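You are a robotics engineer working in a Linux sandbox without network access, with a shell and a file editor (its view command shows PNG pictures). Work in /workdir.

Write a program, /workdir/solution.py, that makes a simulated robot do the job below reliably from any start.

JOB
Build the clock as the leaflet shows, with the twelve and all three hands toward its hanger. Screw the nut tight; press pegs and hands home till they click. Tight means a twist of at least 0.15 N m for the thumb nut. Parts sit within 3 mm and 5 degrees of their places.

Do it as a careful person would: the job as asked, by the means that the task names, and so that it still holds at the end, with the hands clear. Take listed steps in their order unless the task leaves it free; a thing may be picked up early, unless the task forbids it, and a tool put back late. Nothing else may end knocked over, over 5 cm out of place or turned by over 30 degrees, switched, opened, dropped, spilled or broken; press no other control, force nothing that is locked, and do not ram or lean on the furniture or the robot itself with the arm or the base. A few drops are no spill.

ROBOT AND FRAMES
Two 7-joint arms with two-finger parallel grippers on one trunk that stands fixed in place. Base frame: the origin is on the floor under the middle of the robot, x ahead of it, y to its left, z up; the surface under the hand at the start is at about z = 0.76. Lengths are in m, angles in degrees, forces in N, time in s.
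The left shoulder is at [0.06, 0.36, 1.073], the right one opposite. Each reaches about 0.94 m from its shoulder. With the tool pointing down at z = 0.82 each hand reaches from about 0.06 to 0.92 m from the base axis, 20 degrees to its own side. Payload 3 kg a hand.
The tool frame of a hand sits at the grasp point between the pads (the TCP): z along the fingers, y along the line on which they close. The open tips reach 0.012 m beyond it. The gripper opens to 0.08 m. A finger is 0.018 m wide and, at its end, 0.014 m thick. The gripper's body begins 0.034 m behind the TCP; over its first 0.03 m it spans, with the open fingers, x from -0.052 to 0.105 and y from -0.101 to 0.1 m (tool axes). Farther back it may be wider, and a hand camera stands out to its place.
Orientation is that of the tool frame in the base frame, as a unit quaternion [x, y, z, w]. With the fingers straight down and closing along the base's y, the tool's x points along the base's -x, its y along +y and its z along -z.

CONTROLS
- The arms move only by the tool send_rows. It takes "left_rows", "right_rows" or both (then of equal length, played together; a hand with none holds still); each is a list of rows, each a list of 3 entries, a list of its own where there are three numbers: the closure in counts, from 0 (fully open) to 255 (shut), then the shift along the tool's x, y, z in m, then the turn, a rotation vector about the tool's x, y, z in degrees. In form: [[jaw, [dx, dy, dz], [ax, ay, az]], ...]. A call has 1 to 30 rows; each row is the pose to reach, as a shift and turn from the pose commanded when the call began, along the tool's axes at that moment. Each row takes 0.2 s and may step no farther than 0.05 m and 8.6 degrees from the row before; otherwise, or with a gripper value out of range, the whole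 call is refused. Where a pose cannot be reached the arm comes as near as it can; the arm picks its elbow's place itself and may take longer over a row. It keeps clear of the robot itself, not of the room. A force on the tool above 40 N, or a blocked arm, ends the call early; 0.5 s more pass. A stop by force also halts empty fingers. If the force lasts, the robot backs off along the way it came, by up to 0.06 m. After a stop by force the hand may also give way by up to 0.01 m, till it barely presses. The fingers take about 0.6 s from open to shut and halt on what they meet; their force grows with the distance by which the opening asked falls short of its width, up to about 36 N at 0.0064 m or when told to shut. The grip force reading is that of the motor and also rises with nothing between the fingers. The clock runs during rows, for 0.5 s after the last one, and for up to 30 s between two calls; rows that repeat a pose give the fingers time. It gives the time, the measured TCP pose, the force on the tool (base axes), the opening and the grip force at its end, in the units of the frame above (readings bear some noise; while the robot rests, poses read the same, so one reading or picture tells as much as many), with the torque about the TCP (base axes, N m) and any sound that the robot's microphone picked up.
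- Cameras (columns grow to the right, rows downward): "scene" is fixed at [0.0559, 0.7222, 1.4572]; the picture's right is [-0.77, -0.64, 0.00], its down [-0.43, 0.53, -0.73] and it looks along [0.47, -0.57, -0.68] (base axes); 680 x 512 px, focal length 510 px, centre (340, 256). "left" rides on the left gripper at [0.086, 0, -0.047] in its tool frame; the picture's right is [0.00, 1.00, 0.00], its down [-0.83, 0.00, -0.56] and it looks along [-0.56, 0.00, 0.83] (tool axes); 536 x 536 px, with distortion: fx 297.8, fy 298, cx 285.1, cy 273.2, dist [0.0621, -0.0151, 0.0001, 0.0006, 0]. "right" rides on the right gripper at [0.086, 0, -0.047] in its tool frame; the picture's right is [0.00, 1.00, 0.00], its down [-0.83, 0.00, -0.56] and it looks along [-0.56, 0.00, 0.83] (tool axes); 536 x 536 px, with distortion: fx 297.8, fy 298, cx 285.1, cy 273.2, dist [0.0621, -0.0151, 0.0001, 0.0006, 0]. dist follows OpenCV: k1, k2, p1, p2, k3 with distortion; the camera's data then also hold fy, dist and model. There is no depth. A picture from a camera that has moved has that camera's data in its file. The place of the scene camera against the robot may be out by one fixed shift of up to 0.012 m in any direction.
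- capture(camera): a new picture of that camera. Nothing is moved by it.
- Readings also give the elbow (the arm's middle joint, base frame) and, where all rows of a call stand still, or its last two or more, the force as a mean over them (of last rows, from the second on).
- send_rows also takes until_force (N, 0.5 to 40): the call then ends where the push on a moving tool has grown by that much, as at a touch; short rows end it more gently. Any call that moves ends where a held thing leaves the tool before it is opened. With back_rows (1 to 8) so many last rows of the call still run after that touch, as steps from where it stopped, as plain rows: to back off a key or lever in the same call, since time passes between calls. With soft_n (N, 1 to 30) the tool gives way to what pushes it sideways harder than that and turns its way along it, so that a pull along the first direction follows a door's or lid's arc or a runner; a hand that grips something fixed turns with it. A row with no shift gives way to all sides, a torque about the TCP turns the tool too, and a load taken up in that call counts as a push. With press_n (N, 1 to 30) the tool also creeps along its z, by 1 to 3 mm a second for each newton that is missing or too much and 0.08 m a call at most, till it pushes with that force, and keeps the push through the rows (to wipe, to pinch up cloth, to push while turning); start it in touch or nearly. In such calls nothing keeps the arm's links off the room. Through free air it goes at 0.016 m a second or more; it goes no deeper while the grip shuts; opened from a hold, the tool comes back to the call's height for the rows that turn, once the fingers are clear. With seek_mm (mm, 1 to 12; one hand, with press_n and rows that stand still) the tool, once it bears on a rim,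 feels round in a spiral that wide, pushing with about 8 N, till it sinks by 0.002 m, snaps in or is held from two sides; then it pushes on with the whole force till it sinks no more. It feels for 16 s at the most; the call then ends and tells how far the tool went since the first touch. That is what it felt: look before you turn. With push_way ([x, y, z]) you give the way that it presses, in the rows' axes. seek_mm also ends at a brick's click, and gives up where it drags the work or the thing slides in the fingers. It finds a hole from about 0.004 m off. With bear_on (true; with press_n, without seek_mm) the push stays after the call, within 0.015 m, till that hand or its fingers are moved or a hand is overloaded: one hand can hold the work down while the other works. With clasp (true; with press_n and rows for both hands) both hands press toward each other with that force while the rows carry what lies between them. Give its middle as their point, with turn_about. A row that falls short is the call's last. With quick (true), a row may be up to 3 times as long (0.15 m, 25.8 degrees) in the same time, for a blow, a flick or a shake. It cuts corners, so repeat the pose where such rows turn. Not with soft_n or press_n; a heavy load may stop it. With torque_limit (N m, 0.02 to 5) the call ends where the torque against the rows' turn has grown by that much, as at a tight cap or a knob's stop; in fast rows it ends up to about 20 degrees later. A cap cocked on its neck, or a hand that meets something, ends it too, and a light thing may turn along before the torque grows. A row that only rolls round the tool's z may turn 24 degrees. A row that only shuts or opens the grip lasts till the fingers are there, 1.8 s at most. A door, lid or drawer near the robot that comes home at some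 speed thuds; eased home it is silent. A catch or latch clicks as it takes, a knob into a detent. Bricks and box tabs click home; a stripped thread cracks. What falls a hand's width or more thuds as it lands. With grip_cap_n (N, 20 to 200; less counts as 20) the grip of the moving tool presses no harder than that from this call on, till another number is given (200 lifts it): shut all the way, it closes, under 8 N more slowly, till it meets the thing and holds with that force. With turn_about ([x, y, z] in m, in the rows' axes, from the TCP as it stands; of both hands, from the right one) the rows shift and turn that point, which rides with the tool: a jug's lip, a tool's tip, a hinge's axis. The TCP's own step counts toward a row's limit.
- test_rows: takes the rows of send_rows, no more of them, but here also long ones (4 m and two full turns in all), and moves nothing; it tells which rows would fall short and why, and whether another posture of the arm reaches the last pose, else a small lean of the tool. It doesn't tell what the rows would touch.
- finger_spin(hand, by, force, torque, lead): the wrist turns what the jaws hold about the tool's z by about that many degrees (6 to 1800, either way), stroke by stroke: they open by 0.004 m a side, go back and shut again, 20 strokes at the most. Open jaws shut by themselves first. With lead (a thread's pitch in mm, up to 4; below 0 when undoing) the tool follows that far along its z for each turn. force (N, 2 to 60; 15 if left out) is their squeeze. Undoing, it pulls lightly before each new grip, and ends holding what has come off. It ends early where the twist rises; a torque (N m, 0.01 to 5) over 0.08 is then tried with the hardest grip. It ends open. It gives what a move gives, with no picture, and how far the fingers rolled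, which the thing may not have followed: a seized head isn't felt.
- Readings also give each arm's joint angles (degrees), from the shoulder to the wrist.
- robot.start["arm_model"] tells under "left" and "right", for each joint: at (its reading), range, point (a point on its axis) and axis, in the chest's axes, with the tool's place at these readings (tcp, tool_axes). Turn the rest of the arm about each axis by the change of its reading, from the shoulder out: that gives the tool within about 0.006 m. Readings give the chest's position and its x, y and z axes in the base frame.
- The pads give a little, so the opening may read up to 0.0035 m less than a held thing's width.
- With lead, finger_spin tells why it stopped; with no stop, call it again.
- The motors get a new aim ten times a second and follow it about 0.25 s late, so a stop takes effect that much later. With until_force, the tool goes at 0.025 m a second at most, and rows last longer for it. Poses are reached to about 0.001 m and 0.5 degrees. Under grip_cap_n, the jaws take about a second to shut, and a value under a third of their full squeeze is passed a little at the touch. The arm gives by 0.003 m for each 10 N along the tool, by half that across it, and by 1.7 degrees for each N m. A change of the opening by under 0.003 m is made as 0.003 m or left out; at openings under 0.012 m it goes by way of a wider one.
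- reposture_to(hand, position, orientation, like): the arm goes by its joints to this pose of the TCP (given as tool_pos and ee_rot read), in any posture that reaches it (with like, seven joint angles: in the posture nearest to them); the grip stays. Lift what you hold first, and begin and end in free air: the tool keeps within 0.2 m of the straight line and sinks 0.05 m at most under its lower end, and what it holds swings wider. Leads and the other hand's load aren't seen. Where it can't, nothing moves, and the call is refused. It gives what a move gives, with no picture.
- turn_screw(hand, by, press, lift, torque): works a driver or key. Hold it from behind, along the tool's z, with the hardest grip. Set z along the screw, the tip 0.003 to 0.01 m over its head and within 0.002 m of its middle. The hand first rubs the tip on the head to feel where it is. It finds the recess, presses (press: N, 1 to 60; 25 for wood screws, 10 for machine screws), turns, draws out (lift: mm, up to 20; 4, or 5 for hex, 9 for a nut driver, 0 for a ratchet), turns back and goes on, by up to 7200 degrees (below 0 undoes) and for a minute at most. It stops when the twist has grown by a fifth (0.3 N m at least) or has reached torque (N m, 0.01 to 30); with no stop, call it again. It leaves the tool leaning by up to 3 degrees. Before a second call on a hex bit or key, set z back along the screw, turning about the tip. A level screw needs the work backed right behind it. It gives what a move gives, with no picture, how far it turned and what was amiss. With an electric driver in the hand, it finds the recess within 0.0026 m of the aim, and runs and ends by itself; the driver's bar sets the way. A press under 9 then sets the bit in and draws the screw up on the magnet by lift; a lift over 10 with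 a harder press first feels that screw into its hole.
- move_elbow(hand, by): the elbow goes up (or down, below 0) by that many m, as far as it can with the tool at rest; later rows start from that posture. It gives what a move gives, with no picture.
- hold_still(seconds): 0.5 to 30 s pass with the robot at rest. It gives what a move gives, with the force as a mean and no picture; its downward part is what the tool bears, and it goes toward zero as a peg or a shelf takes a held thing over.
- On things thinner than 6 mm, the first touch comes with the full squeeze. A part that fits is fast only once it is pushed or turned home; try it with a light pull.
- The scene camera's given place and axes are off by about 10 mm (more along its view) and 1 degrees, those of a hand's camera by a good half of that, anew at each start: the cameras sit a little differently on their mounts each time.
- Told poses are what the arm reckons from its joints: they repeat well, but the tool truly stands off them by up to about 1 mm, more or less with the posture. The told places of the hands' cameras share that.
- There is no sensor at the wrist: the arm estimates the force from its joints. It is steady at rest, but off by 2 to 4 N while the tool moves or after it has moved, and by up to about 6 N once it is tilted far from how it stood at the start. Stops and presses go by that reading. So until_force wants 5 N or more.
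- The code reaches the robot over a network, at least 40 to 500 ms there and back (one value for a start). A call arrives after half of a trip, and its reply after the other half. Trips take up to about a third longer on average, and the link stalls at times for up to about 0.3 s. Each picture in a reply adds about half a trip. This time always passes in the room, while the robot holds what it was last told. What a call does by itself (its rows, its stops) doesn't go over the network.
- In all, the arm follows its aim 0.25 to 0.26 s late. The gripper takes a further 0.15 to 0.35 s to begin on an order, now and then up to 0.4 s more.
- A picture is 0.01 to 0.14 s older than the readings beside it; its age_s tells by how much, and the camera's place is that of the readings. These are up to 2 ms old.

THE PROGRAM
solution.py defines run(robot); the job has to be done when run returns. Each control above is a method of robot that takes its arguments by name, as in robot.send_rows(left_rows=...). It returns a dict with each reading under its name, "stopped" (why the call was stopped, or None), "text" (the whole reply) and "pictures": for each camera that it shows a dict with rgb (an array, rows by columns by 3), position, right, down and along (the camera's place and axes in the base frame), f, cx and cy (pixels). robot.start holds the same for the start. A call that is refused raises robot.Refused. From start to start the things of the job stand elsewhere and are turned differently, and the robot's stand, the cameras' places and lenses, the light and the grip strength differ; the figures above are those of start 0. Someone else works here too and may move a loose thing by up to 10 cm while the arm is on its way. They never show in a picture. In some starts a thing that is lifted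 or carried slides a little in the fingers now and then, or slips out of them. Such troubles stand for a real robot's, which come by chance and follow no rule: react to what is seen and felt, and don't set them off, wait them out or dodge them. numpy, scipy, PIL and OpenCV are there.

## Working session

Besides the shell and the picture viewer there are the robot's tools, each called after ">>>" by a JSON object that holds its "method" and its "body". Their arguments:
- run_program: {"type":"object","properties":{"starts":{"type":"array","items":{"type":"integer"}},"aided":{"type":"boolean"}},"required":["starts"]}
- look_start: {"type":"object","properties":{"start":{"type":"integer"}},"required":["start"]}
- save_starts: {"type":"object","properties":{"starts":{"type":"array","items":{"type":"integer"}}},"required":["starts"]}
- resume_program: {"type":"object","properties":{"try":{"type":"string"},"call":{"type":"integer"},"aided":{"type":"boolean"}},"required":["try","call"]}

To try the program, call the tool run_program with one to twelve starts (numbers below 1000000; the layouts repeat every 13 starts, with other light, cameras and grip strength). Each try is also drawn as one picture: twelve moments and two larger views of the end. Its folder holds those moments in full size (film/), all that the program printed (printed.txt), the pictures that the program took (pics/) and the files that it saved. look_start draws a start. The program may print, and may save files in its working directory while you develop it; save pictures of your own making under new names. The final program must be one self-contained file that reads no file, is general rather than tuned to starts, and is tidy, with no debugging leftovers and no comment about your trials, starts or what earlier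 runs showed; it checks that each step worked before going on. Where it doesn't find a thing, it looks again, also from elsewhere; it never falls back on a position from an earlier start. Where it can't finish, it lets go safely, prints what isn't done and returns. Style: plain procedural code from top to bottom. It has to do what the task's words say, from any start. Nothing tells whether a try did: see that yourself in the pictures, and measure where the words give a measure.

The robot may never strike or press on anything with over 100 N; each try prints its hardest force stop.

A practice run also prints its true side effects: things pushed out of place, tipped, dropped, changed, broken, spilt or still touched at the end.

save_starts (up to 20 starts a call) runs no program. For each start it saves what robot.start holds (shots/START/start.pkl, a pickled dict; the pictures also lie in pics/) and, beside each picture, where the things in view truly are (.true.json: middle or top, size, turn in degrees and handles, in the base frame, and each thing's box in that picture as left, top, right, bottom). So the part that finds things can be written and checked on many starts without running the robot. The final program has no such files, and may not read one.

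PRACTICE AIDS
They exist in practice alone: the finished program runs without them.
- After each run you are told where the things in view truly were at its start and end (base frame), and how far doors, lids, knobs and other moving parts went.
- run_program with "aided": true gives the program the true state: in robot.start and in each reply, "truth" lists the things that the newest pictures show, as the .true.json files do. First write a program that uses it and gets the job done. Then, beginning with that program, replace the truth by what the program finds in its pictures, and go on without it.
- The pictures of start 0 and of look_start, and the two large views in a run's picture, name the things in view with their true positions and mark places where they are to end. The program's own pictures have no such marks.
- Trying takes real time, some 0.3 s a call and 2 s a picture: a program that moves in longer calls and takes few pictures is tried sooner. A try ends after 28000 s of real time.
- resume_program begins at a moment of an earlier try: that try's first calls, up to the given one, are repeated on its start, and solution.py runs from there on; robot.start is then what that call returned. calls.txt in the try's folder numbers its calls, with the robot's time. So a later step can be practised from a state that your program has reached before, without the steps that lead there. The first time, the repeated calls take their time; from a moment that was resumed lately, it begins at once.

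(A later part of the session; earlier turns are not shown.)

```bash
cd /workdir; cat dev/src/g_steps.py
```

```text
# ---------------------------------------------------------------- parts that go on the shaft

LOWEST_OVER_SHAFT = 0.052       # lower than this, the TCP brings the palm onto the shaft's tip
PRESS, NUT_TORQUE, THREAD_PITCH = 22, 0.22, 0.75


def views_of_clock(arm):
    """A slanting and a steep picture of the shaft by an empty hand, which stays over it."""
    over = at_height(board['shaft'], SHAFT_TOP + 0.035)
    present = heading(-arms[arm]['aim'][:, 0])
    slanting = look_from(arm, [(over, attitude(present + extra)) for extra in (0, 30, -30, 60, -60, 90, -90, 180)])
    if not slanting:
        raise Setback(f'the {arm} hand cannot look at the clock')
    move(arm, over - arms[arm]['aim'] @ [0.05, 0, 0.03])
    return [slanting, look(arm)]


def darker_disc(view, centre):
    """How sharply the rubber washer's rim shows round a point, black on black as it is."""
    ways = np.array([turn(Z, bearing) @ X for bearing in range(0, 360, 6)])
    colours, _ = sample(view, centre + ways[:, None] * np.array([[0.0075], [0.011], [0.015], [0.0185]]))
    steps = np.diff(np.log(colours.sum(-1) + 10))
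    return np.median(steps[:, 1] - (steps[:, 0] + steps[:, 2]) / 2)


def seen_on_shaft(name, views):
    """The pose in which a part sits on the shaft, home or not; None if it is not there."""
    kind, shaft = KINDS[name], board['shaft']
    if name == 'dial':
        pose = measure_dial(views, shaft + DIAL_FACE * Z, heading(board['hanger']))
        return pose if pose and norm(level(pose[0] - shaft)) < 0.005 else None
    if name == 'rubber washer':
        centre = shaft + SEATS[name] * Z
        return (centre, np.eye(3)) if sum(darker_disc(view, centre) for view in views) > 0.07 else None
    shape, pointer = kind['shape'], name in POINTERS
    fits = []
    for step in (0.001, 0.0005):
        patches = [make_patch(view, shaft + SEATS[name] * Z, kind['colour'], reach_of(shape) + 0.02, step)
                   for view in views]
        for patch in patches:
            if not pointer:
                screen_off(patch, [lathe((4, 47), (4, 59), (2, 83))], shaft, np.eye(3))
            for other in POINTERS[:POINTERS.index(name)] if pointer else ():
                if KINDS[other]['colour'] == kind['colour']:
                    screen_off(patch, KINDS[other]['shape'], *board['fitted'][other])
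        starts = fits or [(shaft + height * Z, turn(Z, yaw)) for yaw in range(0, 360, 4 if pointer else 360)
                          for height in np.arange(SEATS[name], SEATS[name] + 0.017, 0.004)]
        start = min(starts, key=lambda pose: np.sum(mismatch(patches, shape, *pose) ** 2))
        fits = [fit_pose(patches, shape, *start, [0.0003, 0.0003, 0.005, 2, 2, 10 * pointer])[:2]]
    high_enough = height_of(fits[0][0]) > SEATS[name] - 0.0035
    return fits[0] if high_enough and overlap(patches, shape, *fits[0]) > 0.5 else None


def see_held_dial(view):
    load = arms[view['arm']]['load']
    face = view['at'] + view['axes'] @ load['at'] - 0.005 * Z
    twelve = heading(view['axes'] @ load['axes'][:, 0])
    for tolerance in (0.016, 0.003):
        face, twelve, _, count = fit_holes([view], DIAL_HOLES, face, twelve, [0.002, 0.001, 0.001, 10], tolerance)
    if count >= 3:
        load.update(at=view['axes'].T @ (face + 0.005 * Z - view['at']), axes=view['axes'].T @ turn(Z, twelve))


def load_height(arm):
    return height_of(arms[arm]['at'] + arms[arm]['axes'] @ arms[arm]['load']['at'])


def feel_in(arm, force, width):
    """Press down and feel round for the hole."""
    check_load(arm, stand(arm, 3, press_n=force, seek_mm=width))


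def hold_over_shaft(arm, gap):
    """Bring the load this far over the shaft's tip; the dial and the hands face the hanger."""
    load, axes = arms[arm]['load'], arms[arm]['aim']
    if load['kind'] == 'dial' or load['kind'] in POINTERS:
        axes = turn(Z, heading(board['hanger']) - heading(axes @ load['axes'][:, 0])) @ axes
    underside = np.concatenate(KINDS[load['kind']]['shape'])[:, 2].min()
    at = at_height(board['shaft'], SHAFT_TOP + gap - underside) - axes @ load['at']
    carry(arm, at, axes=axes, step=0.01 + gap)


def lower_onto_shaft(arm, height):
    """Thread the load on the shaft and bring its middle down to about this height."""
    load = arms[arm]['load']
    name = load['kind']
    plan = plan_placing(arm, load, board['shaft'])
    if not plan:
        raise Setback(f'the {arm} hand cannot bring the {name} to the shaft')
    axes = plan[0]
    travel(arm, plan[1], axes)
    near = look(arm)
    if name == 'dial':
        see_held_dial(near)
    else:
        see_load(near)
        carry(arm, arms[arm]['at'] - axes @ [0.045, 0, 0.01])
        views = [near, look(arm)]
        if not (locate_shaft(views) or locate_shaft(views, 0.015)):
            raise Setback('the shaft is not where it was')
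    hold_over_shaft(arm, 0.02)
    if name in POINTERS:
        see_load(look(arm))
    hold_over_shaft(arm, 0.003)
    offset = arms[arm]['aim'] @ load['at']
    height = max(height, LOWEST_OVER_SHAFT + offset[2])
    if name == 'brass washer':
        height = max(height, DIAL_HUB_TOP + FINGER_TIP + 0.0015 + offset[2])
    for _ in range(3):
        carry(arm, at_height(arms[arm]['at'], height - offset[2]), step=0.003, until_force=6)
        if load_height(arm) < height + 0.003:
            return
        if name == 'dial' or name in POINTERS:
            feel_in(arm, 9, 2)
        else:
            nudge(arm)
    if load_height(arm) > height + 0.003:
        raise Setback(f'the {name} does not go down the shaft')


def nudge(arm):
    """Work a washer or the nut past a step of the shaft, on which it rests off centre."""
    start = arms[arm]['at']
    for yaw in (0, 180, 90, 270):
        aside = start + turn(Z, yaw) @ arms[arm]['aim'][:, 0] * 0.0012
        carry(arm, aside + 0.002 * Z)
        if not carry(arm, aside - 0.004 * Z, step=0.002, until_force=6)['stopped']:
            return


def leave_shaft(arm):
    let_go(arm, float(reading(arm, 'finger_gap')) + 0.014)
    move(arm, at_height(arms[arm]['at'], SHAFT_TOP + 0.035), step=0.02)


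def inspect_shaft(name, arm):
    """Look at the clock. Returns the part's pose on the shaft, or None."""
    views = views_of_clock(arm)
    if KINDS[name]['colour'] != 'gold':
        locate_shaft(views)
    return seen_on_shaft(name, views)


def find_on_shaft(name, arm):
    pose = inspect_shaft(name, arm)
    if not pose:
        raise Setback(f'the {name} is not on the shaft')
    return pose


def bring_to_shaft(name, height, again):
    """Fetch a part and thread it on, unless it has landed there before. Returns the arm."""
    if again:
        arm = board['last arm']
        if inspect_shaft(name, arm):
            return arm
    arm = board['last arm'] = fetch(name, board['shaft'])
    lower_onto_shaft(arm, height)
    return arm


def close_on_shaft(arm, at, opening, yaws):
    """Bring the open fingers down round a part on the shaft, to a TCP position."""
    present = heading(-arms[arm]['aim'][:, 0])
    over = at_height(at, SHAFT_TOP + 0.03)
    set_opening(arm, opening)
    if not look_from(arm, [(over, attitude(yaw)) for yaw in sorted(yaws, key=lambda yaw: abs(wrap(yaw - present)))]):
        raise Setback(f'the {arm} hand cannot reach the shaft')
    move(arm, over)
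    move(arm, at, step=0.004, until_force=TOUCH)


def press_from_above(arm, top, opening, yaws):
    """Push a part home with the finger tips. Returns whether it clicked."""
    clicks = robot_state['clicks']
    close_on_shaft(arm, top + (FINGER_TIP - 0.001) * Z, opening, yaws)
    if robot_state['clicks'] == clicks:
        stand(arm, 8, press_n=PRESS + 6)
    move(arm, at_height(arms[arm]['at'], SHAFT_TOP + 0.035), step=0.02)
    return robot_state['clicks'] > clicks


def turn_to_hanger(arm, name, pose):
    """Grip the dial or a hand that sits loose on the shaft and turn it toward the hanger."""
    at, axes = pose
    error = wrap(heading(board['hanger']) - heading(axes[:, 0]))
    yaws = range(0, 360, 15) if name == 'dial' else heading(axes[:, 0]) + np.array([22.5, -22.5, 157.5, -157.5])
    grip = at_height(board['shaft'], height_of(at) + 0.011)
    yaws = [yaw for yaw in yaws if posture_for(arm, grip, attitude(yaw + error)) is not None]
    close_on_shaft(arm, grip, KINDS[name]['width'] + 0.012, yaws)
    if fingers_close_on(arm, KINDS[name]['width']):
        move(arm, arms[arm]['at'], turn(Z, error) @ arms[arm]['aim'], torque_limit=0.3)
    leave_shaft(arm)


def off_hanger(pose):
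    return abs(wrap(heading(pose[1][:, 0]) - heading(board['hanger'])))


def fit_washer(name, again):
    arm = bring_to_shaft(name, SEATS[name] + 0.003, again)
    if arms[arm]['load']:
        leave_shaft(arm)
    board['fitted'][name] = find_on_shaft(name, arm)


def fit_dial(name, again):
    arm = bring_to_shaft(name, SEATS[name] - 0.0005, again)
    if arms[arm]['load']:
        leave_shaft(arm)
    for _ in range(4):
        pose = seen_on_shaft(name, views_of_clock(arm))
        if not pose:
            raise Setback('the dial is not on the shaft')
        if height_of(pose[0]) > SEATS[name] + 0.002:
            press_from_above(arm, pose[0] + 0.005 * Z, 0.016, range(0, 360, 30))
        elif off_hanger(pose) > 1.5:
            turn_to_hanger(arm, name, pose)
        else:
            board['fitted'][name] = pose
            board.update(face=pose[0] - 0.005 * Z, twelve=heading(pose[1][:, 0]))
            return
    raise Setback('the dial does not sit as it should')


def spin_tight(arm):
    """Spin the nut down its thread. Returns whether it came tight."""
    for _ in range(5):
        reply = call('finger_spin', hand=arm, by=1800, lead=THREAD_PITCH, torque=NUT_TORQUE)
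        adopt_pose(arm)
        arms[arm]['aim'] = arms[arm]['axes']
        if 'torque asked' in (reply['stopped'] or ''):
            return True
        move(arm, at_height(board['shaft'], SEATS['nut'] + 0.0105), step=0.003, until_force=TOUCH)
    return False


def close_on_nut(arm, depth):
    """Bring the open fingers round the nut, with its middle this far beyond the TCP."""
    seen = height_of(find_on_shaft('nut', arm)[0])
    # Amid the other brass the nut looks a little higher than it is.
    at = at_height(board['shaft'], SEATS['nut'] if seen < THREAD_TOP + 0.002 else THREAD_TOP + 0.0045)
    close_on_shaft(arm, at + depth * Z, 0.036, range(0, 360, 15))
    return at


def turn_nut_over(arm):
    """Lift a nut that does not bite off the shaft and lay it down the other way up."""
    nut, width = {'kind': 'nut', 'at': close_on_nut(arm, HALF_GRIP), 'axes': np.eye(3)}, KINDS['nut']['width']
    if not fingers_close_on(arm, width):
        raise Setback('the fingers did not close on the nut')
    arms[arm]['load'] = hold_of(nut, {'at': arms[arm]['at'], 'axes': arms[arm]['aim'], 'width': width})
    if carry(arm, at_height(arms[arm]['at'], SHAFT_TOP + 0.045), step=0.005, until_force=5)['stopped']:
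        leave_shaft(arm)
        raise Setback('the nut does not come off')
    put_down(hand_over(arm))


def measure_clock(arm):
    """Look at the dial and the hanger together. Returns the dial's pose."""
    present = heading(-arms[arm]['aim'][:, 0])
    target = board['face'] + 0.03 * board['hanger']
    for distance, pitch in ((0.23, 25), (0.2, 10)):
        view = look_from(arm, [view_pose(target, distance, present + extra, pitch)
                               for extra in (0, 45, -45, 90, -90, 180)])
        pose = view and measure_dial([view], board['face'], board['twelve'])
        if pose:
            board['shaft'] = at_height(pose[0], 0)
            board.update(face=at_height(pose[0], DIAL_FACE), twelve=heading(pose[1][:, 0]))
            if locate_hanger(view):
                return pose
    raise Setback('the dial and its hanger are not in sight')


def screw_nut(name, again):
    arm = bring_to_shaft(name, THREAD_TOP - 0.001, again)
    if not arms[arm]['load']:
        close_on_nut(arm, 0.009)
    arms[arm]['load'] = None
    tight = spin_tight(arm)
    leave_shaft(arm)
    if not tight:
        turn_nut_over(arm)
        raise Setback('the nut did not come tight')
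    pose = find_on_shaft(name, arm)
    dial = measure_clock(arm)
    if off_hanger(dial) > 3.5:
        close_on_nut(arm, 0.009)
        call('finger_spin', hand=arm, by=-120, force=60)
        adopt_pose(arm)
        leave_shaft(arm)
        turn_to_hanger(arm, 'dial', dial)
        raise Setback('the dial turned with the nut')
    board['fitted'][name] = pose


def press_hand(name, again):
    clicks = board.setdefault(f'clicks before {name}', robot_state['clicks'])
    arm = bring_to_shaft(name, SEATS[name] + 0.001, again)
    load = arms[arm]['load']
    if load:
        if robot_state['clicks'] == clicks:
            check_load(arm, stand(arm, 8, press_n=PRESS))
        leave_shaft(arm)
    for _ in range(4):
        pose = find_on_shaft(name, arm)
        if robot_state['clicks'] > clicks:
            board['fitted'][name] = pose
            if off_hanger(pose) > 5:
                print(f'The {name} is fast, but {off_hanger(pose):.0f} degrees off the hanger.')
            return
        if off_hanger(pose) > 2.5:
            turn_to_hanger(arm, name, pose)
        else:
            top = at_height(board['shaft'], SEATS[name] + KINDS[name]['height'] / 2)
            press_from_above(arm, top, 0 if name == 'second hand' else 0.008, range(0, 360, 30))
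    raise Setback(f'the {name} does not click home')


# ---------------------------------------------------------------- the hour pegs

def track_dial(view):
    """Follow the dial by its open holes; the case has a little play between its chocks."""
    face, twelve = board['face'], board['twelve']
    open_holes = DIAL_HOLES[[hour % 12 for hour in range(1, 13) if hour not in board['pegs']]]
    for tolerance in (0.009, 0.002):
        face, twelve, _, count = fit_holes([view], open_holes, face, twelve, [0.003, 0.003, 0.0004, 1], tolerance)
    if count:
        board['shaft'] = board['shaft'] + level(face - board['face'])
        board['hanger'] = turn(Z, twelve - board['twelve']) @ board['hanger']
        board['face'], board['twelve'] = face, twelve


def peg_stands(arm, hour):
    """Look whether a peg of the right colour stands upright in this hour's hole."""
    head = hole_at(hour) + 0.006 * Z
    present = heading(-arms[arm]['aim'][:, 0])
    view = look_from(arm, [view_pose(head, 0.15, present + extra, 25) for extra in (0, 45, -45, 90, -90, 180)])
    if not view:
        raise Setback(f'the {arm} hand cannot look at the hole of the {hour}')
    track_dial(view)
    head = hole_at(hour) + 0.006 * Z
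    patches = [make_patch(view, head, KINDS[peg_kind(hour)]['colour'], 0.018, 0.0005)]
    at, axes, _ = fit_pose(patches, [PEG_CAP], head, np.eye(3), [0.003, 0.003, 0.002, 0, 0, 0])
    return overlap(patches, [PEG_CAP], at, axes) > 0.6 and norm(level(at - head)) < 0.0025


def tip_of_peg(arm):
    load = arms[arm]['load']
    return load['at'] - PEG_TIP * load['axes'][:, 2]


def touch_with_peg(arm, spot):
    """Set the held peg upright with its tip on a place of the dial. Returns how high the tool stands."""
    if height_of(arms[arm]['at']) < DIAL_FACE + 0.03:
        carry(arm, arms[arm]['at'] + 0.0045 * Z)
        adopt_pose(arm)
    axes = align(arms[arm]['aim'] @ arms[arm]['load']['axes'][:, 2], Z) @ arms[arm]['aim']
    carry(arm, spot + 0.003 * Z - axes @ tip_of_peg(arm), axes=axes, step=0.015)
    press_peg(arm, 4, press_n=TOUCH, bear_on=True)
    return arms[arm]['at'][2]


def press_peg(arm, rows, **limits):
    check_load(arm, stand(arm, rows, push_way=(-arms[arm]['aim'][2]).tolist(), **limits))


def see_tip(view):
    """Measure how the peg stands in the fingers, while its tip is known to rest on the dial."""
    load = arms[view['arm']]['load']
    tip = view['at'] + view['axes'] @ tip_of_peg(view['arm'])
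    if tip[2] > board['face'][2] + 0.004:
        raise Setback('something lies in the way of the peg')
    tip = rays_to_height(camera_pose(view)[0], tip, height_of(board['face']))
    shape = [piece + PEG_TIP * Z for piece in PEG]
    patches = [make_patch(view, tip + 0.008 * Z, 'not white', 0.014, 0.0003)]
    tip, axes, _ = fit_pose(patches, shape, tip, view['axes'] @ load['axes'], [0.003, 0.0005, 0, 0, 6, 0],
                            turn(Z, heading(view['axes'][:, 0])))
    if overlap(patches, shape, tip, axes) > 0.7:
        load.update(at=view['axes'].T @ (tip + PEG_TIP * axes[:, 2] - view['at']), axes=view['axes'].T @ axes)


def insert_peg(arm, hour):
    """Set the tip down behind the hole, look at both, find the hole's mouth by touch and press."""
    plan = plan_placing(arm, arms[arm]['load'], hole_at(hour) + 0.006 * Z)
    if not plan:
        raise Setback(f'the {arm} hand cannot bring the peg to the hole of the {hour}')
    axes, joints = plan
    travel(arm, joints, axes)
    view = look(arm)
    see_load(view)
    track_dial(view)
    for _ in range(2):
        beside = touch_with_peg(arm, hole_at(hour) - 0.011 * level(axes[:, 0]))
        view = look(arm)
        track_dial(view)
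        see_tip(view)
        if angle_between(arms[arm]['aim'] @ arms[arm]['load']['axes'][:, 2], Z) < 4:
            break
    hole = next((spot for spot in dark_spots(view, hole_at(hour), np.eye(3), 0.009)
                 if norm(spot - hole_at(hour)) < 0.002), hole_at(hour))
    for x, y in ((0, 0), (1.2, 0), (-1.2, 0), (0, 1.2), (0, -1.2), (2.4, 0), (-2.4, 0), (0, 0)):
        if touch_with_peg(arm, hole + level(axes @ [x, y, 0]) / 1000) < beside - 0.0004:
            break
    press_peg(arm, 3, press_n=PRESS, seek_mm=2)
    let_go(arm, 0.024)
    move(arm, at_height(arms[arm]['at'], DIAL_FACE + 0.055), step=0.025)


def set_peg(hour, again):
    name, hole = peg_kind(hour), hole_at(hour)
    clicks = board.setdefault(f'clicks before {hour}', robot_state['clicks'])
    if robot_state['clicks'] == clicks and not (again and peg_stands(board['last arm'], hour)):
        for part in [part for part in parts if part['kind'] != name and norm(part['at'] - hole) < 0.03]:
            set_aside(part)
        board['last arm'] = fetch(name, hole + 0.006 * Z)
        insert_peg(board['last arm'], hour)
    for _ in range(3):
        if robot_state['clicks'] > clicks:
            board['pegs'].append(hour)
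            parts[:] = [part for part in parts if could_be_loose(part['at'])]
            return
        if not peg_stands(board['last arm'], hour):
            raise Setback(f'the {name} does not stand in the hole of the {hour}')
        yaws = heading(hole - board['face']) + np.array([0, 180, 30, -30, 150, -150])
        press_from_above(board['last arm'], hole_at(hour) + 0.012 * Z, 0, yaws)
    raise Setback(f'the peg of the {hour} does not click')


def room_to_roll(part):
    """How far a peg on its side can roll before it goes over the front edge that it lies on."""
    x, _, height = to_board(part['at'])
    if 'peg' not in part['kind'] or height > TRAY_TOP:
        return np.inf
    edge = MAT_EDGE if height > 0.003 else TABLE_EDGE
    return (x - edge) / max(norm(part['axes'][1:, 2]), 0.3)


def secure_edge_pegs(_, again):
    """Lay the pegs that could roll off the table's front edge farther in."""
    for _ in range(4):
        part = min(parts, key=room_to_roll)
        if room_to_roll(part) > 0.008:
            return
        set_aside(part)


# ---------------------------------------------------------------- the job

ATTEMPTS = 8


def start_up(robot):
    start = robot.start
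    robot_state.update(robot=robot, readings=dict(start), model=start['arm_model'], clicks=0,
                       chest_at=np.array(start['chest position']), chest_axes=np.transpose(start['chest axes']))
    parts.clear()
    board.clear()
    board.update({'fitted': {}, 'pegs': [], 'failed grips': [], 'tried places': [], 'blocked': [],
                  'last arm': 'right'})
    for arm in ARMS:
        at, axes = tool_pose(arm)
        arms[arm] = {'at': at, 'axes': axes, 'aim': axes, 'jaw': 0, 'load': None,
                     'mount': axes.T @ told_axes(start['pictures'][arm]), 'calibration': np.zeros(6),
                     'offset': np.zeros(3), 'balance': np.ones(3, np.float32)}


def take_stock(_, again):
    """Find the board, set up both cameras, and find the clock and its loose parts."""
    find_board()
    for arm in ARMS:
        calibrate(arm)
    views = survey()
    near_shaft = sorted(views, key=lambda view: norm(camera_pose(view)[0] - board['shaft']))[:3]
    if not locate_shaft(near_shaft, 0.02):
        raise Setback('the shaft is not in sight')
    if not any(locate_hanger(view) for view in near_shaft):
        raise Setback('the hanger is not in sight')


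def clear_hands():
    """Lift both hands off the work and lay down whatever they hold."""
    for arm in ARMS:
        if 'at' in board and height_of(arms[arm]['at']) < SHAFT_TOP + 0.02:
            if not arms[arm]['load']:
                set_opening(arm, min(float(reading(arm, 'finger_gap')) + 0.008, FULL_OPENING))
            check_load(arm, back_off(arm, min(0.07, SHAFT_TOP + 0.03 - height_of(arms[arm]['at']))))
        if arms[arm]['load']:
            put_down(arm)


def draw_back(_, again):
    clear_hands()
    for arm in ARMS:
        if not any(step_aside(arm, rest) for rest in rest_postures(arm)):
            move(arm, arms[arm]['at'] + 0.1 * Z)


def attempt(step, subject):
    """Do a step; after a setback clear the hands, look everything over and try again."""
    for count in range(ATTEMPTS):
        try:
            if count:
                clear_hands()
            if count and step not in (take_stock, draw_back):
                survey()
            step(subject, count > 0)
            return True
        except (Setback, ArithmeticError, LookupError, TypeError, ValueError, cv2.error) as trouble:
            print(f'Setback: {trouble}.')
    return False


def run(robot):
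    start_up(robot)
    steps = [('finding the parts', take_stock, None), ('securing the pegs at the edge', secure_edge_pegs, None),
             ('rubber washer', fit_washer, 'rubber washer'), ('dial', fit_dial, 'dial'),
             ('brass washer', fit_washer, 'brass washer'), ('nut', screw_nut, 'nut')]
    steps += [(f'peg {hour}', set_peg, hour) for hour in (12, 3, 6, 9, 1, 2, 4, 5, 7, 8, 10, 11)]
    steps += [(name, press_hand, name) for name in POINTERS]
    while steps and attempt(*steps[0][1:]):
        steps.pop(0)
    attempt(draw_back, None)
    print('Not done: ' + ', '.join(step[0] for step in steps) + '.' if steps else 'The clock is built.')
```

```bash
cd /workdir; cat dev/src/f_grip.py
```

```text
# ---------------------------------------------------------------- choosing a grip

HALF_GRIP = 0.0125      # at this depth the fingers leave half of a hub free for the other hand
STEM_MIDDLE = 0.0085    # from the middle of a peg's head
HEAD_ROOM = 0.0035      # the fingers come down beside a stem this far from its head


def grips_from_above(part):
    """Grips on a part that stands or lies flat, as (cost, use, axes, point held, width, depths)."""
    name, axis = part['kind'], part['axes'][:, 2]
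    kind = KINDS[name]
    square = align(-Z, -np.sign(axis[2]) * axis)
    depths = {'dial': (0.011, 0.012), 'rubber washer': (0.008, 0.0095, 0.0113),
              'brass washer': (0.009, 0.0105, 0.0118)}.get(name, (0.009, 0.0105, 0.012, 0.0135))
    for count in range(24):
        yaw, ready, cost = 15 * count, axis[2] > np.cos(np.radians(9)), 0
        if name in POINTERS:
            # A hub is eight-sided and lies still in the fingers only by its flats.
            from_blade = 22.5 + yaw
            yaw, ready = heading(part['axes'][:, 0]) + from_blade, ready and count % 3 == 0
            cost = 2 * (abs(wrap(from_blade, 180)) > 45) + 0.5 * (abs(wrap(from_blade)) < 90)
        if name in POINTERS and axis[2] < 0 and count % 3 == 0:
            yield cost, 'turn over', square @ attitude(yaw), part['at'], kind['width'], (HALF_GRIP,)
        if 'peg' in name and axis[2] < 0:
            yield 0, 'hand over', square @ attitude(yaw), part['at'] - STEM_MIDDLE * axis, STEM_WIDTH, (0.0095,)
        for pitch in (0, 20, -15, 35):
            yield (cost + abs(pitch) / 15, 'fit' if ready and pitch == 0 else 'shift',
                   square @ attitude(yaw, pitch), part['at'], kind['width'], depths)


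def grips_from_the_side(part):
    """Grips on a part whose axis lies level, in the same form."""
    kind, at, axis = KINDS[part['kind']], part['at'], part['axes'][:, 2]
    peg = 'peg' in part['kind']
    depths = (0.0072, 0.0085, 0.0095, 0.0105)
    for yaw in (heading(axis), heading(axis) + 180):
        for pitch in (0, -12, 10, 25):
            for roll in (0, -12, 12, -22, 22):
                cost, axes = abs(pitch) / 15 + abs(roll) / 10, attitude(yaw, pitch, roll)
                if peg:
                    # The pads' edges hold the stem. The other hand can take a head that points away.
                    stem = at - STEM_MIDDLE * axis - 0.0065 * np.sign(axis @ axes[:, 0]) * axes[:, 0]
                    use = 'hand over' if -16 < peg_lean(axes.T @ axis) < 13 else 'shift'
                    yield cost, use, axes, stem, STEM_WIDTH, depths
                if part['kind'] not in POINTERS:
                    yield cost + 0.5, 'shift', axes, at, kind['width'], (*depths, 0.012, 0.013)
                for skew in (-30, 30) if peg and abs(roll) < 20 else ():
                    yield cost + 4, 'shift', attitude(yaw + skew, pitch, roll), at, 0.0165, (0.0085, 0.012)
            ends = (at - 0.0035 * axis, PEG_LENGTH, (0.0065, 0.009, 0.0115)) if peg else (
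                at, kind['height'], (0.0065, 0.009, 0.012, 0.0145))
            yield (abs(pitch) / 15 + peg, 'shift', attitude(yaw + 90, pitch), *ends)


def peg_lean(axis):
    """The slope of a peg in the tool frame: 0 with its head away from the camera, -90 with it ahead."""
    return np.degrees(np.arctan2(-axis[2], -axis[0]))


def grip_options(part, shift_only):
    """Every grip on a part, the least awkward first."""
    options = []
    styles = grips_from_above(part) if abs(part['axes'][2, 2]) > 0.75 else grips_from_the_side(part)
    for cost, use, axes, point, width, depths in styles:
        centred = width == STEM_WIDTH or part['kind'] == 'dial'
        slide = HEAD_ROOM * part['axes'][:, 2] * (width == STEM_WIDTH)
        for aside in (0,) if centred else (0, -0.0035, 0.0035, -0.006, 0.006):
            purpose = 'shift' if aside or shift_only else use
            for depth in depths:
                for spare, squeeze in ((0.008, 0), (0.005, 1)):
                    options.append({
                        'cost': (cost + 6 * (purpose == 'shift') + 300 * abs(aside)
                                 + 400 * (depth - depths[0]) + squeeze + (purpose == 'shift' and centred)),
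                        'use': purpose, 'axes': axes, 'at': point - axes @ [aside, 0, depth] - slide,
                        'slide': slide, 'width': width, 'opening': width + spare})
    return sorted(options, key=lambda option: option['cost'])


def crowding(points, axes, solids):
    """A cost for how close these points of the gripper come to other things on their way there."""
    if axes[2, 2] > -0.99:
        points = np.r_[points, points - 0.012 * axes[:, 2], points - 0.03 * axes[:, 2]]
    room, furniture = clearances(points, solids), room_to_furniture(points)
    if room.min() < -0.002 or furniture < FURNITURE_LEEWAY:
        return np.inf
    beside = solids[:, 5] > height_of(points).min()
    return (5000 * max(0, -room.min()) + 500 * max(0, 0.003 - room[beside].min(initial=1))
            + 120 * max(0, 0.025 - furniture))


def solids_near(at, target=None):
    solids = obstacles(target)
    return solids[outline_distance(to_board(at), solids) < 0.14]


def effort(arm, joints):
    """A cost for a posture: far off, stretched out, near a joint's end, or where no way led before."""
    low, high = np.transpose(robot_state['model'][arm]['range'])
    spare = np.minimum(joints - low, high - joints).min()
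    blocked = sum(which == arm and norm(level(at - forward(arm, joints)[0])) < 0.1 for which, at in board['blocked'])
    return (np.abs(joints - reading(arm, 'joint angles')).max() / 150 + max(0, 15 - spare) / 10
            + max(0, 120 - joints[3]) / 40 + abs(joints[2]) / 25 + 3 * blocked)


def hold_of(part, grip):
    """How the part will lie in the tool frame once the pads have squared it."""
    at, axes = grip['axes'].T @ (part['at'] - grip['at']), grip['axes'].T @ part['axes']
    axis = axes[:, 2]
    if abs(axis[1]) > 0.7:
        squared = align(axis, np.sign(axis[1]) * Y)
    else:
        squared, at = align(axis, unit(axis * [1, 0, 1])), at * [1, 0, 1]
    lying = align(part['axes'][:, 2], np.sign(part['axes'][2, 2]) * Z if abs(part['axes'][2, 2]) > 0.75
                  else unit(level(part['axes'][:, 2])))
    return {'kind': part['kind'], 'at': at, 'axes': squared @ axes, 'width': grip['width'],
            'resting': lying @ grip['axes']}


def plan_grip(part, goal, shift_only, before=None):
    """The best grip of either arm on a part that is to end at `goal`, or None; ties go to the one before."""
    solids = solids_near(part['at'], part)
    best, postures = {'cost': np.inf}, {}
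    for option in grip_options(part, shift_only):
        if option['cost'] >= best['cost']:
            break
        at, axes = option['at'], option['axes']
        swept = np.r_[gripper_points(option['opening']) @ axes.T + at,
                      gripper_points(option['width']) @ axes.T + at + option['slide']]
        cost = option['cost'] + crowding(swept, axes, solids)
        cost += sum(2.5 for old in board['failed grips'] if alike(option, old, 0.006, 10))
        cost += before is not None and not alike(option, before, np.inf, 10)
        for arm in ARMS if cost < best['cost'] else ():
            key = (arm, axes.tobytes(), option['use'])
            if key not in postures:
                postures[key] = posture_for(arm, at, axes)
                if (postures[key] is None or posture_for(arm, at - 0.05 * axes[:, 2], axes) is None
                        or option['use'] == 'fit' and not plan_placing(arm, hold_of(part, option), goal)):
                    postures[key] = None
            if postures[key] is not None and cost + effort(arm, postures[key]) < best['cost']:
                best = {**option, 'arm': arm, 'cost': cost + effort(arm, postures[key])}
    return best if 'arm' in best else None


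def alike(first, second, distance, degrees):
    return (norm(first['at'] - second['at']) < distance
            and norm(rotation_vector(first['axes'] @ second['axes'].T)) < degrees)


def holding_axes(load, yaw):
    """Tool axes that hold the load level, for a hand or the dial with its x at this heading."""
    axes = align(attitude(0) @ load['axes'][:, 2], Z) @ attitude(0)
    directed = load['kind'] in POINTERS or load['kind'] == 'dial'
    return turn(Z, yaw - directed * heading(axes @ load['axes'][:, 0])) @ axes


def plan_placing(arm, load, goal):
    """Tool axes and a posture that hold the load over its place; None if there are none."""
    name = load['kind']
    directed = name in POINTERS or name == 'dial'
    solids = solids_near(goal)
    hover = goal + 0.04 * Z if 'peg' in name else at_height(goal, SHAFT_TOP + 0.025)
    plans = []
    for yaw in [heading(board['hanger'])] if directed else range(0, 360, 15):
        axes = holding_axes(load, yaw)
        cost = crowding((gripper_points(0.024) - load['at']) @ axes.T + goal, axes, solids) if 'peg' in name else 0
        plans.append((cost, axes))
    best = (np.inf, None, None)
    for cost, axes in sorted(plans, key=lambda plan: plan[0]):
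        joints = posture_for(arm, hover - axes @ load['at'], axes) if cost < best[0] else None
        if joints is not None:
            cost += effort(arm, joints) + (abs(joints[6] + 45) / 40 if name == 'nut' else 0)
            best = min(best, (cost, axes, joints), key=lambda plan: plan[0])
    return best[1:] if best[0] < np.inf else None


# ---------------------------------------------------------------- picking up and putting down

def forget(part):
    parts[:] = [other for other in parts if other is not part]


def find_twelve(dial):
    """Look at the whole dial from one side after another, till no glare hides its flower."""
    face = dial['at'] - 0.005 * Z
    for yaw, pitch in ((0, 10), (-60, 10), (60, 10), (-120, 15), (0, 40), (180, 15)):
        for arm in ARMS[::-1]:
            view = look_from(arm, [view_pose(face, 0.22, yaw, pitch)])
            pose = view and measure_dial([view], face)
            if pose:
                dial.update({'at': pose[0], 'axes': pose[1], 'twelve known': True})
                return
            if view:
                break
    raise Setback('the twelve of the dial does not show')


def look_again_at_dial(dial, views):
    face = spot_rim(views[:1])
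    moved = face is None or norm(level(face - dial['at'])) > 0.01
    pose = face is not None and measure_dial(
        views, face, heading(dial['axes'][:, 0]) if dial['twelve known'] and not moved else None)
    if not pose:
        forget(dial)
        raise Setback('the dial is not where it was')
    dial.update({'at': pose[0], 'axes': pose[1], 'twelve known': True})


def look_again(part, views):
    """Bring a part and its neighbours up to date. Views from before it moved are dropped."""
    colour = KINDS[part['kind']]['colour']
    others = [other for other in parts if other is not part and other['kind'] != 'dial']
    for half in (0.025, 0.13):
        found = [each for each in find_parts(views[-1:], [colour], part['at'], half)
                 if all(norm(each['at'] - other['at']) > 0.009 for other in others)]
        if found:
            break
    else:
        forget(part)
        raise Setback(f'the {part["kind"]} is not where it was')
    newest = min(found, key=lambda each: norm(each['at'] - part['at']))
    both = identify(views, colour, newest['at']) if len(views) > 1 else None
    if not both or both['quality'] < newest['quality'] - 0.15 and norm(newest['at'] - part['at']) > 0.003:
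        del views[:-1]
        both = newest
    part.update(both, looks=part.get('looks', 0) + 1)
    for other in others:
        if norm(other['at'] - part['at']) < 0.05 and other['kind'] not in POINTERS:
            again = identify(views, KINDS[other['kind']]['colour'], other['at'])
            if again and again['kind'] == other['kind'] and norm(again['at'] - other['at']) < 0.007:
                other.update(again)


def approach(part, goal, shift_only=False):
    """Look at a part from far and near over its grip, till the plan holds. Returns the grip, or None."""
    if part.get('twelve known') is False:
        find_twelve(part)
    views = []
    grip = plan_grip(part, goal, shift_only)
    for _ in range(6):
        if not grip:
            return None
        arm, at, axes = grip['arm'], grip['at'], grip['axes']
        steps_back = ((0.06, 0.09), (0.03, 0.11), (0, 0.09), (0, 0.05))
        if part['kind'] == 'dial':
            views, steps_back = [], ((0.09, 0.16), (0.05, 0.16), *steps_back)
        poses = [(at - axes @ [aside, 0, back], axes) for aside, back in steps_back]
        far = look_from(arm, poses) or look_from(arm, poses + [(at + 0.05 * Z, axes)], FURNITURE_LEEWAY)
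        if not far:
            raise Setback(f'there is no room to look at the {part["kind"]}')
        views.append(far)
        for near in (False, True):
            if near:
                raised = grip['at'] - 0.07 * grip['axes'][:, 2]
                if norm(level(raised - arms[arm]['at'])) > 0.01:
                    move(arm, raised, grip['axes'], grip['opening'] + 0.012, step=0.03)
                move(arm, grip['at'] - 0.035 * grip['axes'][:, 2], grip['axes'], grip['opening'], until_force=12)
                views.append(look(arm))
            (look_again_at_dial if part['kind'] == 'dial' else look_again)(part, views)
            before, grip = grip, plan_grip(part, goal, shift_only, grip)
            if not grip or grip['arm'] != arm or not alike(grip, before, 0.012 if near else 0.03, 12 if near else 32):
                break
        else:
            return grip
        if near:
            back_off(arm, 0.04)
    raise Setback(f'the {part["kind"]} does not keep its place')


def fingers_close_on(arm, width):
    """Shut the fingers. Returns whether they meet a thing of this width; the pads give a little."""
    return abs(set_opening(arm, 0) + 0.0012 - width) < 0.0028


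def pick_up(part, grip):
    """Go down from the last look, grip the part and lift it."""
    arm, at, axes = grip['arm'], grip['at'], grip['axes']
    move(arm, at - 0.02 * axes[:, 2], axes, grip['opening'], step=0.01)
    blocked = reach_in(arm, at) > 0.002
    held_at = arms[arm]['at'] + grip['slide']
    if grip['slide'].any() and not blocked:
        # Half shut, the fingers go along the stem till their edges lie against the head.
        set_opening(arm, STEM_WIDTH + 0.003)
        move(arm, arms[arm]['at'] + 1.3 * grip['slide'], step=0.002, until_force=6)
    if blocked or not fingers_close_on(arm, grip['width']):
        board['failed grips'].append(grip)
        set_opening(arm, grip['opening'])
        raise Setback(f'the fingers did not close on the {part["kind"]}')
    arms[arm]['load'] = hold_of(part, {**grip, 'at': held_at})
    forget(part)
    carry(arm, arms[arm]['at'] - 0.04 * axes[:, 2], step=0.02)


def see_load(view):
    """Measure how the part lies in the fingers; it may have slid."""
    load = arms[view['arm']]['load']
    kind = KINDS[load['kind']]
    at, axes = view['at'] + view['axes'] @ load['at'], view['axes'] @ load['axes']
    middle, half, slack = at, reach_of(kind['shape']) + 0.008, [0.0005, 0.0003, 0.001, 0, 2, 0]
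    if load['kind'] in POINTERS:
        # One picture does not tell a blade's tilt from its heading, and the heading is what counts.
        middle, half, slack[4:] = at + 0.52 * half * axes[:, 0], 0.55 * half, [0, 5]
    patches = [make_patch(view, middle, kind['colour'], half, 0.0005)]
    at, axes, _ = fit_pose(patches, kind['shape'], at, axes, slack, view['axes'])
    if overlap(patches, kind['shape'], at, axes) > 0.6:
        load.update(at=view['axes'].T @ (at - view['at']), axes=view['axes'].T @ axes)


def free_spots(near, room):
    """Places on the mat with this much room round them, the nearest first; none lately tried."""
    local = grid_points(np.arange(MAT_EDGE + 0.055, 0.09, 0.015), np.arange(-0.16, 0.6, 0.015), [0])
    local = local[outline_distance(local, obstacles()[2:]).min(1) > room]
    spots = local @ board['axes'].T + board['at']
    for tried in board['tried places'][-3:]:
        spots = spots[norm(level(spots - tried), axis=1) > 0.03]
    return spots[np.argsort(norm(spots - near, axis=1))]


def put_down(arm):
    """Lay the load on a free piece of the mat, the way up that suits the next grip."""
    load = arms[arm]['load']
    name, shape = load['kind'], KINDS[load['kind']]['shape']
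    rise = (load['resting'] @ load['axes'])[2, 2]
    topple = rise < -0.75 if 'peg' in name else abs(rise) < 0.75
    opening = 0.045 if topple else load['width'] + 0.01
    outline = np.concatenate(shape) @ load['axes'].T + load['at']
    solids = obstacles()
    room = 0.1 if name == 'dial' else 0.06 if topple else 0.04
    for spot in free_spots(arms[arm]['at'], room)[::3][:25]:
        plans = []
        for spin in range(0, 360, 30):
            axes = turn(Z, spin) @ load['resting']
            lowest = min((outline @ axes[2]).min(), (gripper_points(opening) @ axes[2]).min() - 0.0005)
            at = spot - level(axes @ load['at']) - lowest * Z
            placed = {'kind': name, 'at': at + axes @ load['at'], 'axes': axes @ load['axes']}
            feet = np.array(part_solids(placed))[:, :2]
            if (outline_distance(feet, solids[2:]).min() < 0.015 or outline_distance(feet, [MAT]).max() > -0.015
                    or crowding(gripper_points(opening) @ axes.T + at + 0.001 * Z, axes, solids) > 1):
                continue
            joints = posture_for(arm, at + 0.04 * Z, axes)
            if joints is not None and posture_for(arm, spot + 0.02 * Z, attitude(0)) is not None:
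                stem_away = 'peg' in name and -placed['axes'][:, 2] @ board['axes'][:, 0] > -0.3
                plans.append((effort(arm, joints) + 2 * stem_away, at, axes, joints, placed))
        if plans:
            break
    else:
        raise Setback(f'there is no free place for the {name}')
    _, at, axes, joints, placed = min(plans, key=lambda plan: plan[0])
    travel(arm, joints, axes)
    carry(arm, at + 0.012 * Z, step=0.02)
    carry(arm, at - 0.0005 * Z, step=0.004, until_force=TOUCH)
    let_go(arm, opening)
    if topple:
        placed['at'] = tip_over(arm, placed)
    move(arm, arms[arm]['at'] + 0.05 * Z)
    parts.append(placed)


def let_go(arm, opening):
    arms[arm]['load'] = None
    set_opening(arm, opening)


def tip_over(arm, part):
    """Push over a part that stands on its rim or on its head. Returns about where it lands."""
    kind, axis, closing = KINDS[part['kind']], part['axes'][:, 2], unit(level(arms[arm]['aim'][:, 1]))
    if 'peg' in part['kind']:
        way, height, half = -np.sign(closing @ board['axes'][:, 0] + 1e-6) * closing, 0.015, STEM_WIDTH / 2
    else:
        way, height, half = -unit(level(axis)), max(kind['height'] + 0.0015, kind['width'] / 2), kind['height'] / 2
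    start = at_height(part['at'], height + FINGER_TIP)
    move(arm, start, align(arms[arm]['aim'][:, 2], -Z) @ arms[arm]['aim'])
    move(arm, start + way * (0.0225 - half + (1.25 if 'peg' in part['kind'] else 0.75) * kind['width']), step=0.004, until_force=TOUCH)
    return at_height(part['at'] + way * 0.85 * kind['width'], kind['height'] / 2)


def plan_shove(part):
    """The best way to push a part toward open ground, as (arm, axes, start, end); or None."""
    at, radius = part['at'], KINDS[part['kind']]['width'] / 2 + 0.004 * ('peg' in part['kind'])
    ground = ground_height(at)
    before = solids_near(at, part)
    forget(part)
    after = solids_near(at)
    parts.append(part)
    standing = after[after[:, 5] > ground + 0.002]
    shut = gripper_points(0)
    plans = []
    for bearing in range(0, 360, 15):
        way = turn(Z, bearing) @ X
        track = to_board(at + np.outer([0.008, 0.016, 0.024, 0.035], way))
        rooms = outline_distance(track, standing).min(1, initial=0.04)
        edge = -outline_distance(track[-1], [TABLE])[0]
        if rooms.min() < 0.005 or edge < 0.03:
            continue
        for yaw, half in ((0, 0.009), (90, 0.014), (180, 0.009), (270, 0.014)):
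            for pitch, roll in ((0, 0), (20, 0), (-15, 0), (0, 20), (0, -20)):
                axes = attitude(bearing + yaw, pitch, roll)
                for lift in (0.002, 0.005):
                    start = at_height(at - way * (radius + half + 0.002), ground + lift) - FINGER_TIP * axes[:, 2]
                    start = start + (ground + lift - height_of(shut @ axes.T + start).min()) * Z
                    stops = [shut @ axes.T + start + way * distance for distance in (0, 0.012, 0.024, 0.037)]
                    cost = crowding(stops[0], axes, before) + crowding(np.concatenate(stops[1:]), axes, after)
                    cost += (abs(pitch) + abs(roll)) / 20 + 200 * lift - 150 * min(rooms[-1], edge - 0.02, 0.03)
                    plans.append((cost, axes, start, start + 0.037 * way))
    for cost, axes, start, end in sorted(plans, key=lambda plan: plan[0])[:60]:
        for arm in sorted(ARMS, key=lambda arm: -SIDE[arm] * at[1]) if cost < np.inf else ():
            if all(posture_for(arm, stop, axes) is not None for stop in (start - 0.05 * axes[:, 2], start, end)):
                return arm, axes, start, end
    return None


def shove(part):
    """Push a part that the fingers cannot get round to where they can, with the shut finger tips."""
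    plan = part['kind'] != 'dial' and plan_shove(part)
    if not plan:
        raise Setback(f'the {part["kind"]} cannot be gripped where it lies')
    arm, axes, start, end = plan
    above = start - 0.05 * axes[:, 2]
    travel(arm, posture_for(arm, above, axes), axes)
    move(arm, above, axes, 0)
    move(arm, start - 0.025 * axes[:, 2], step=0.01)
    if reach_in(arm, start) < 0.003:
        move(arm, end, step=0.004, until_force=TOUCH)
        part.update(at=part['at'] + level(arms[arm]['at'] - start), looks=0)
    back_off(arm, 0.05)


def set_aside(part):
    """Lay a part on a free piece of the mat."""
    grip = approach(part, board['shaft'], shift_only=True)
    if grip:
        pick_up(part, grip)
        put_down(grip['arm'])
    else:
        shove(part)


def taking_pose(giver):
    """The tool pose in which the other hand takes the load.

    It takes a peg by the head, from the side, and anything else face to face.
    """
    state = arms[giver]
    load = state['load']
    if 'peg' in load['kind']:
        along = -load['axes'][:, 2]
        closing = unit(along * along[1] - Y)
        at, axes = load['at'] - 0.009 * along, np.c_[np.cross(closing, along), closing, along]
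    else:
        at, axes = np.array([load['at'][0], 0, 2 * FINGER_TIP + 0.0008]), turn(X, 180)
    return at, axes


def hand_over(giver):
    """Pass the load to the other hand: a peg to be held by its head, another part turned over."""
    taker, load = OTHER[giver], arms[giver]['load']
    name, width = load['kind'], KINDS[load['kind']]['width']
    yaw = heading(board['axes'][:, 0]) - 90 * SIDE[giver]
    lean = peg_lean(load['axes'][:, 2]) if 'peg' in name else -90
    meeting = from_board(0, -0.035, 0.1) if lean > -45 else from_board(0, 0.04, 0.16)
    axes = attitude(yaw, lean / 2 - 45)
    offset, relative = taking_pose(giver)
    waiting = meeting + axes @ (offset - 0.085 * relative[:, 2])
    postures = [posture_for(arm, at, way, (-20, 0, -40))
                for arm, at, way in ((giver, meeting, axes), (taker, waiting, axes @ relative))]
    if any(joints is None for joints in postures):
        raise Setback('the hands cannot meet over the tray')
    travel(giver, postures[0], axes)
    travel(taker, postures[1], axes @ relative, company=True)
    see_load(look(giver))
    offset, relative = taking_pose(giver)
    at, axes = arms[giver]['at'] + arms[giver]['axes'] @ offset, arms[giver]['axes'] @ relative
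    move(taker, at - 0.04 * axes[:, 2], axes, width + 0.012)
    look(taker)
    move(taker, at - 0.025 * axes[:, 2])
    missing = reach_in(taker, at)
    if missing:
        back_off(taker, 0.0008)
    if missing > 0.0025 or not fingers_close_on(taker, width):
        set_opening(taker, width + 0.012)
        check_load(giver, back_off(taker, 0.07))
        raise Setback(f'the {taker} hand could not take the {name}')
    let_go(giver, load['width'] + 0.014)
    arms[taker]['load'] = {'kind': name, 'at': relative.T @ (load['at'] - offset), 'width': width,
                           'axes': relative.T @ load['axes'], 'resting': attitude(0)}
    carry(taker, at - 0.07 * axes[:, 2], step=0.025)
    return taker


def next_candidate(name):
    """The handiest part of this kind, or else one that looks much like it and is least examined."""
    for closely in (False, True, None):
        same = [part for part in parts if part['kind'] == name]
        similar = [part for part in parts if part['kind'] == LOOK_ALIKES.get(name) and part.get('looks', 0) < 2]
        if same or similar:
            return max(same, key=handiness) if same else min(similar, key=lambda part: part['quality'])
        if closely is not None:
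            survey(closely)
    raise Setback(f'no {name} is in sight')


def fetch(name, goal):
    """Get a part of this kind into the fingers, the right way up. Returns the arm."""
    for _ in range(7):
        part = next_candidate(name)
        board['tried places'].append(part['at'])
        elsewhere = [old for old in board['failed grips'] if norm(level(old['at'] - part['at'])) > 0.025]
        stubborn = len(board['failed grips']) - len(elsewhere) > 2 and plan_shove(part)
        grip = None if stubborn else approach(part, goal)
        if not grip:
            board['failed grips'] = elsewhere
            shove(part)
            continue
        if part['kind'] != name:
            back_off(grip['arm'], 0.04)
            continue
        pick_up(part, grip)
        if grip['use'] == 'fit':
            return grip['arm']
        if grip['use'] == 'hand over':
            return hand_over(grip['arm'])
        put_down(hand_over(grip['arm']) if grip['use'] == 'turn over' else grip['arm'])
    raise Setback(f'the {name} does not come to lie the right way up')


def handiness(part):
    """Higher for a part that has dropped on the dial, stands upright, lies free and is untried."""
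    others = [norm(other['at'] - part['at']) for other in parts if other is not part]
    visits = sum(norm(spot - part['at']) < 0.008 for spot in board['tried places'])
    return (4 * (height_of(part['at']) > DIAL_FACE) + (part['axes'][2, 2] > 0.9) / 2 + 10 * min([0.05] + others)
            + 2 * part.get('quality', 2) - visits)
```

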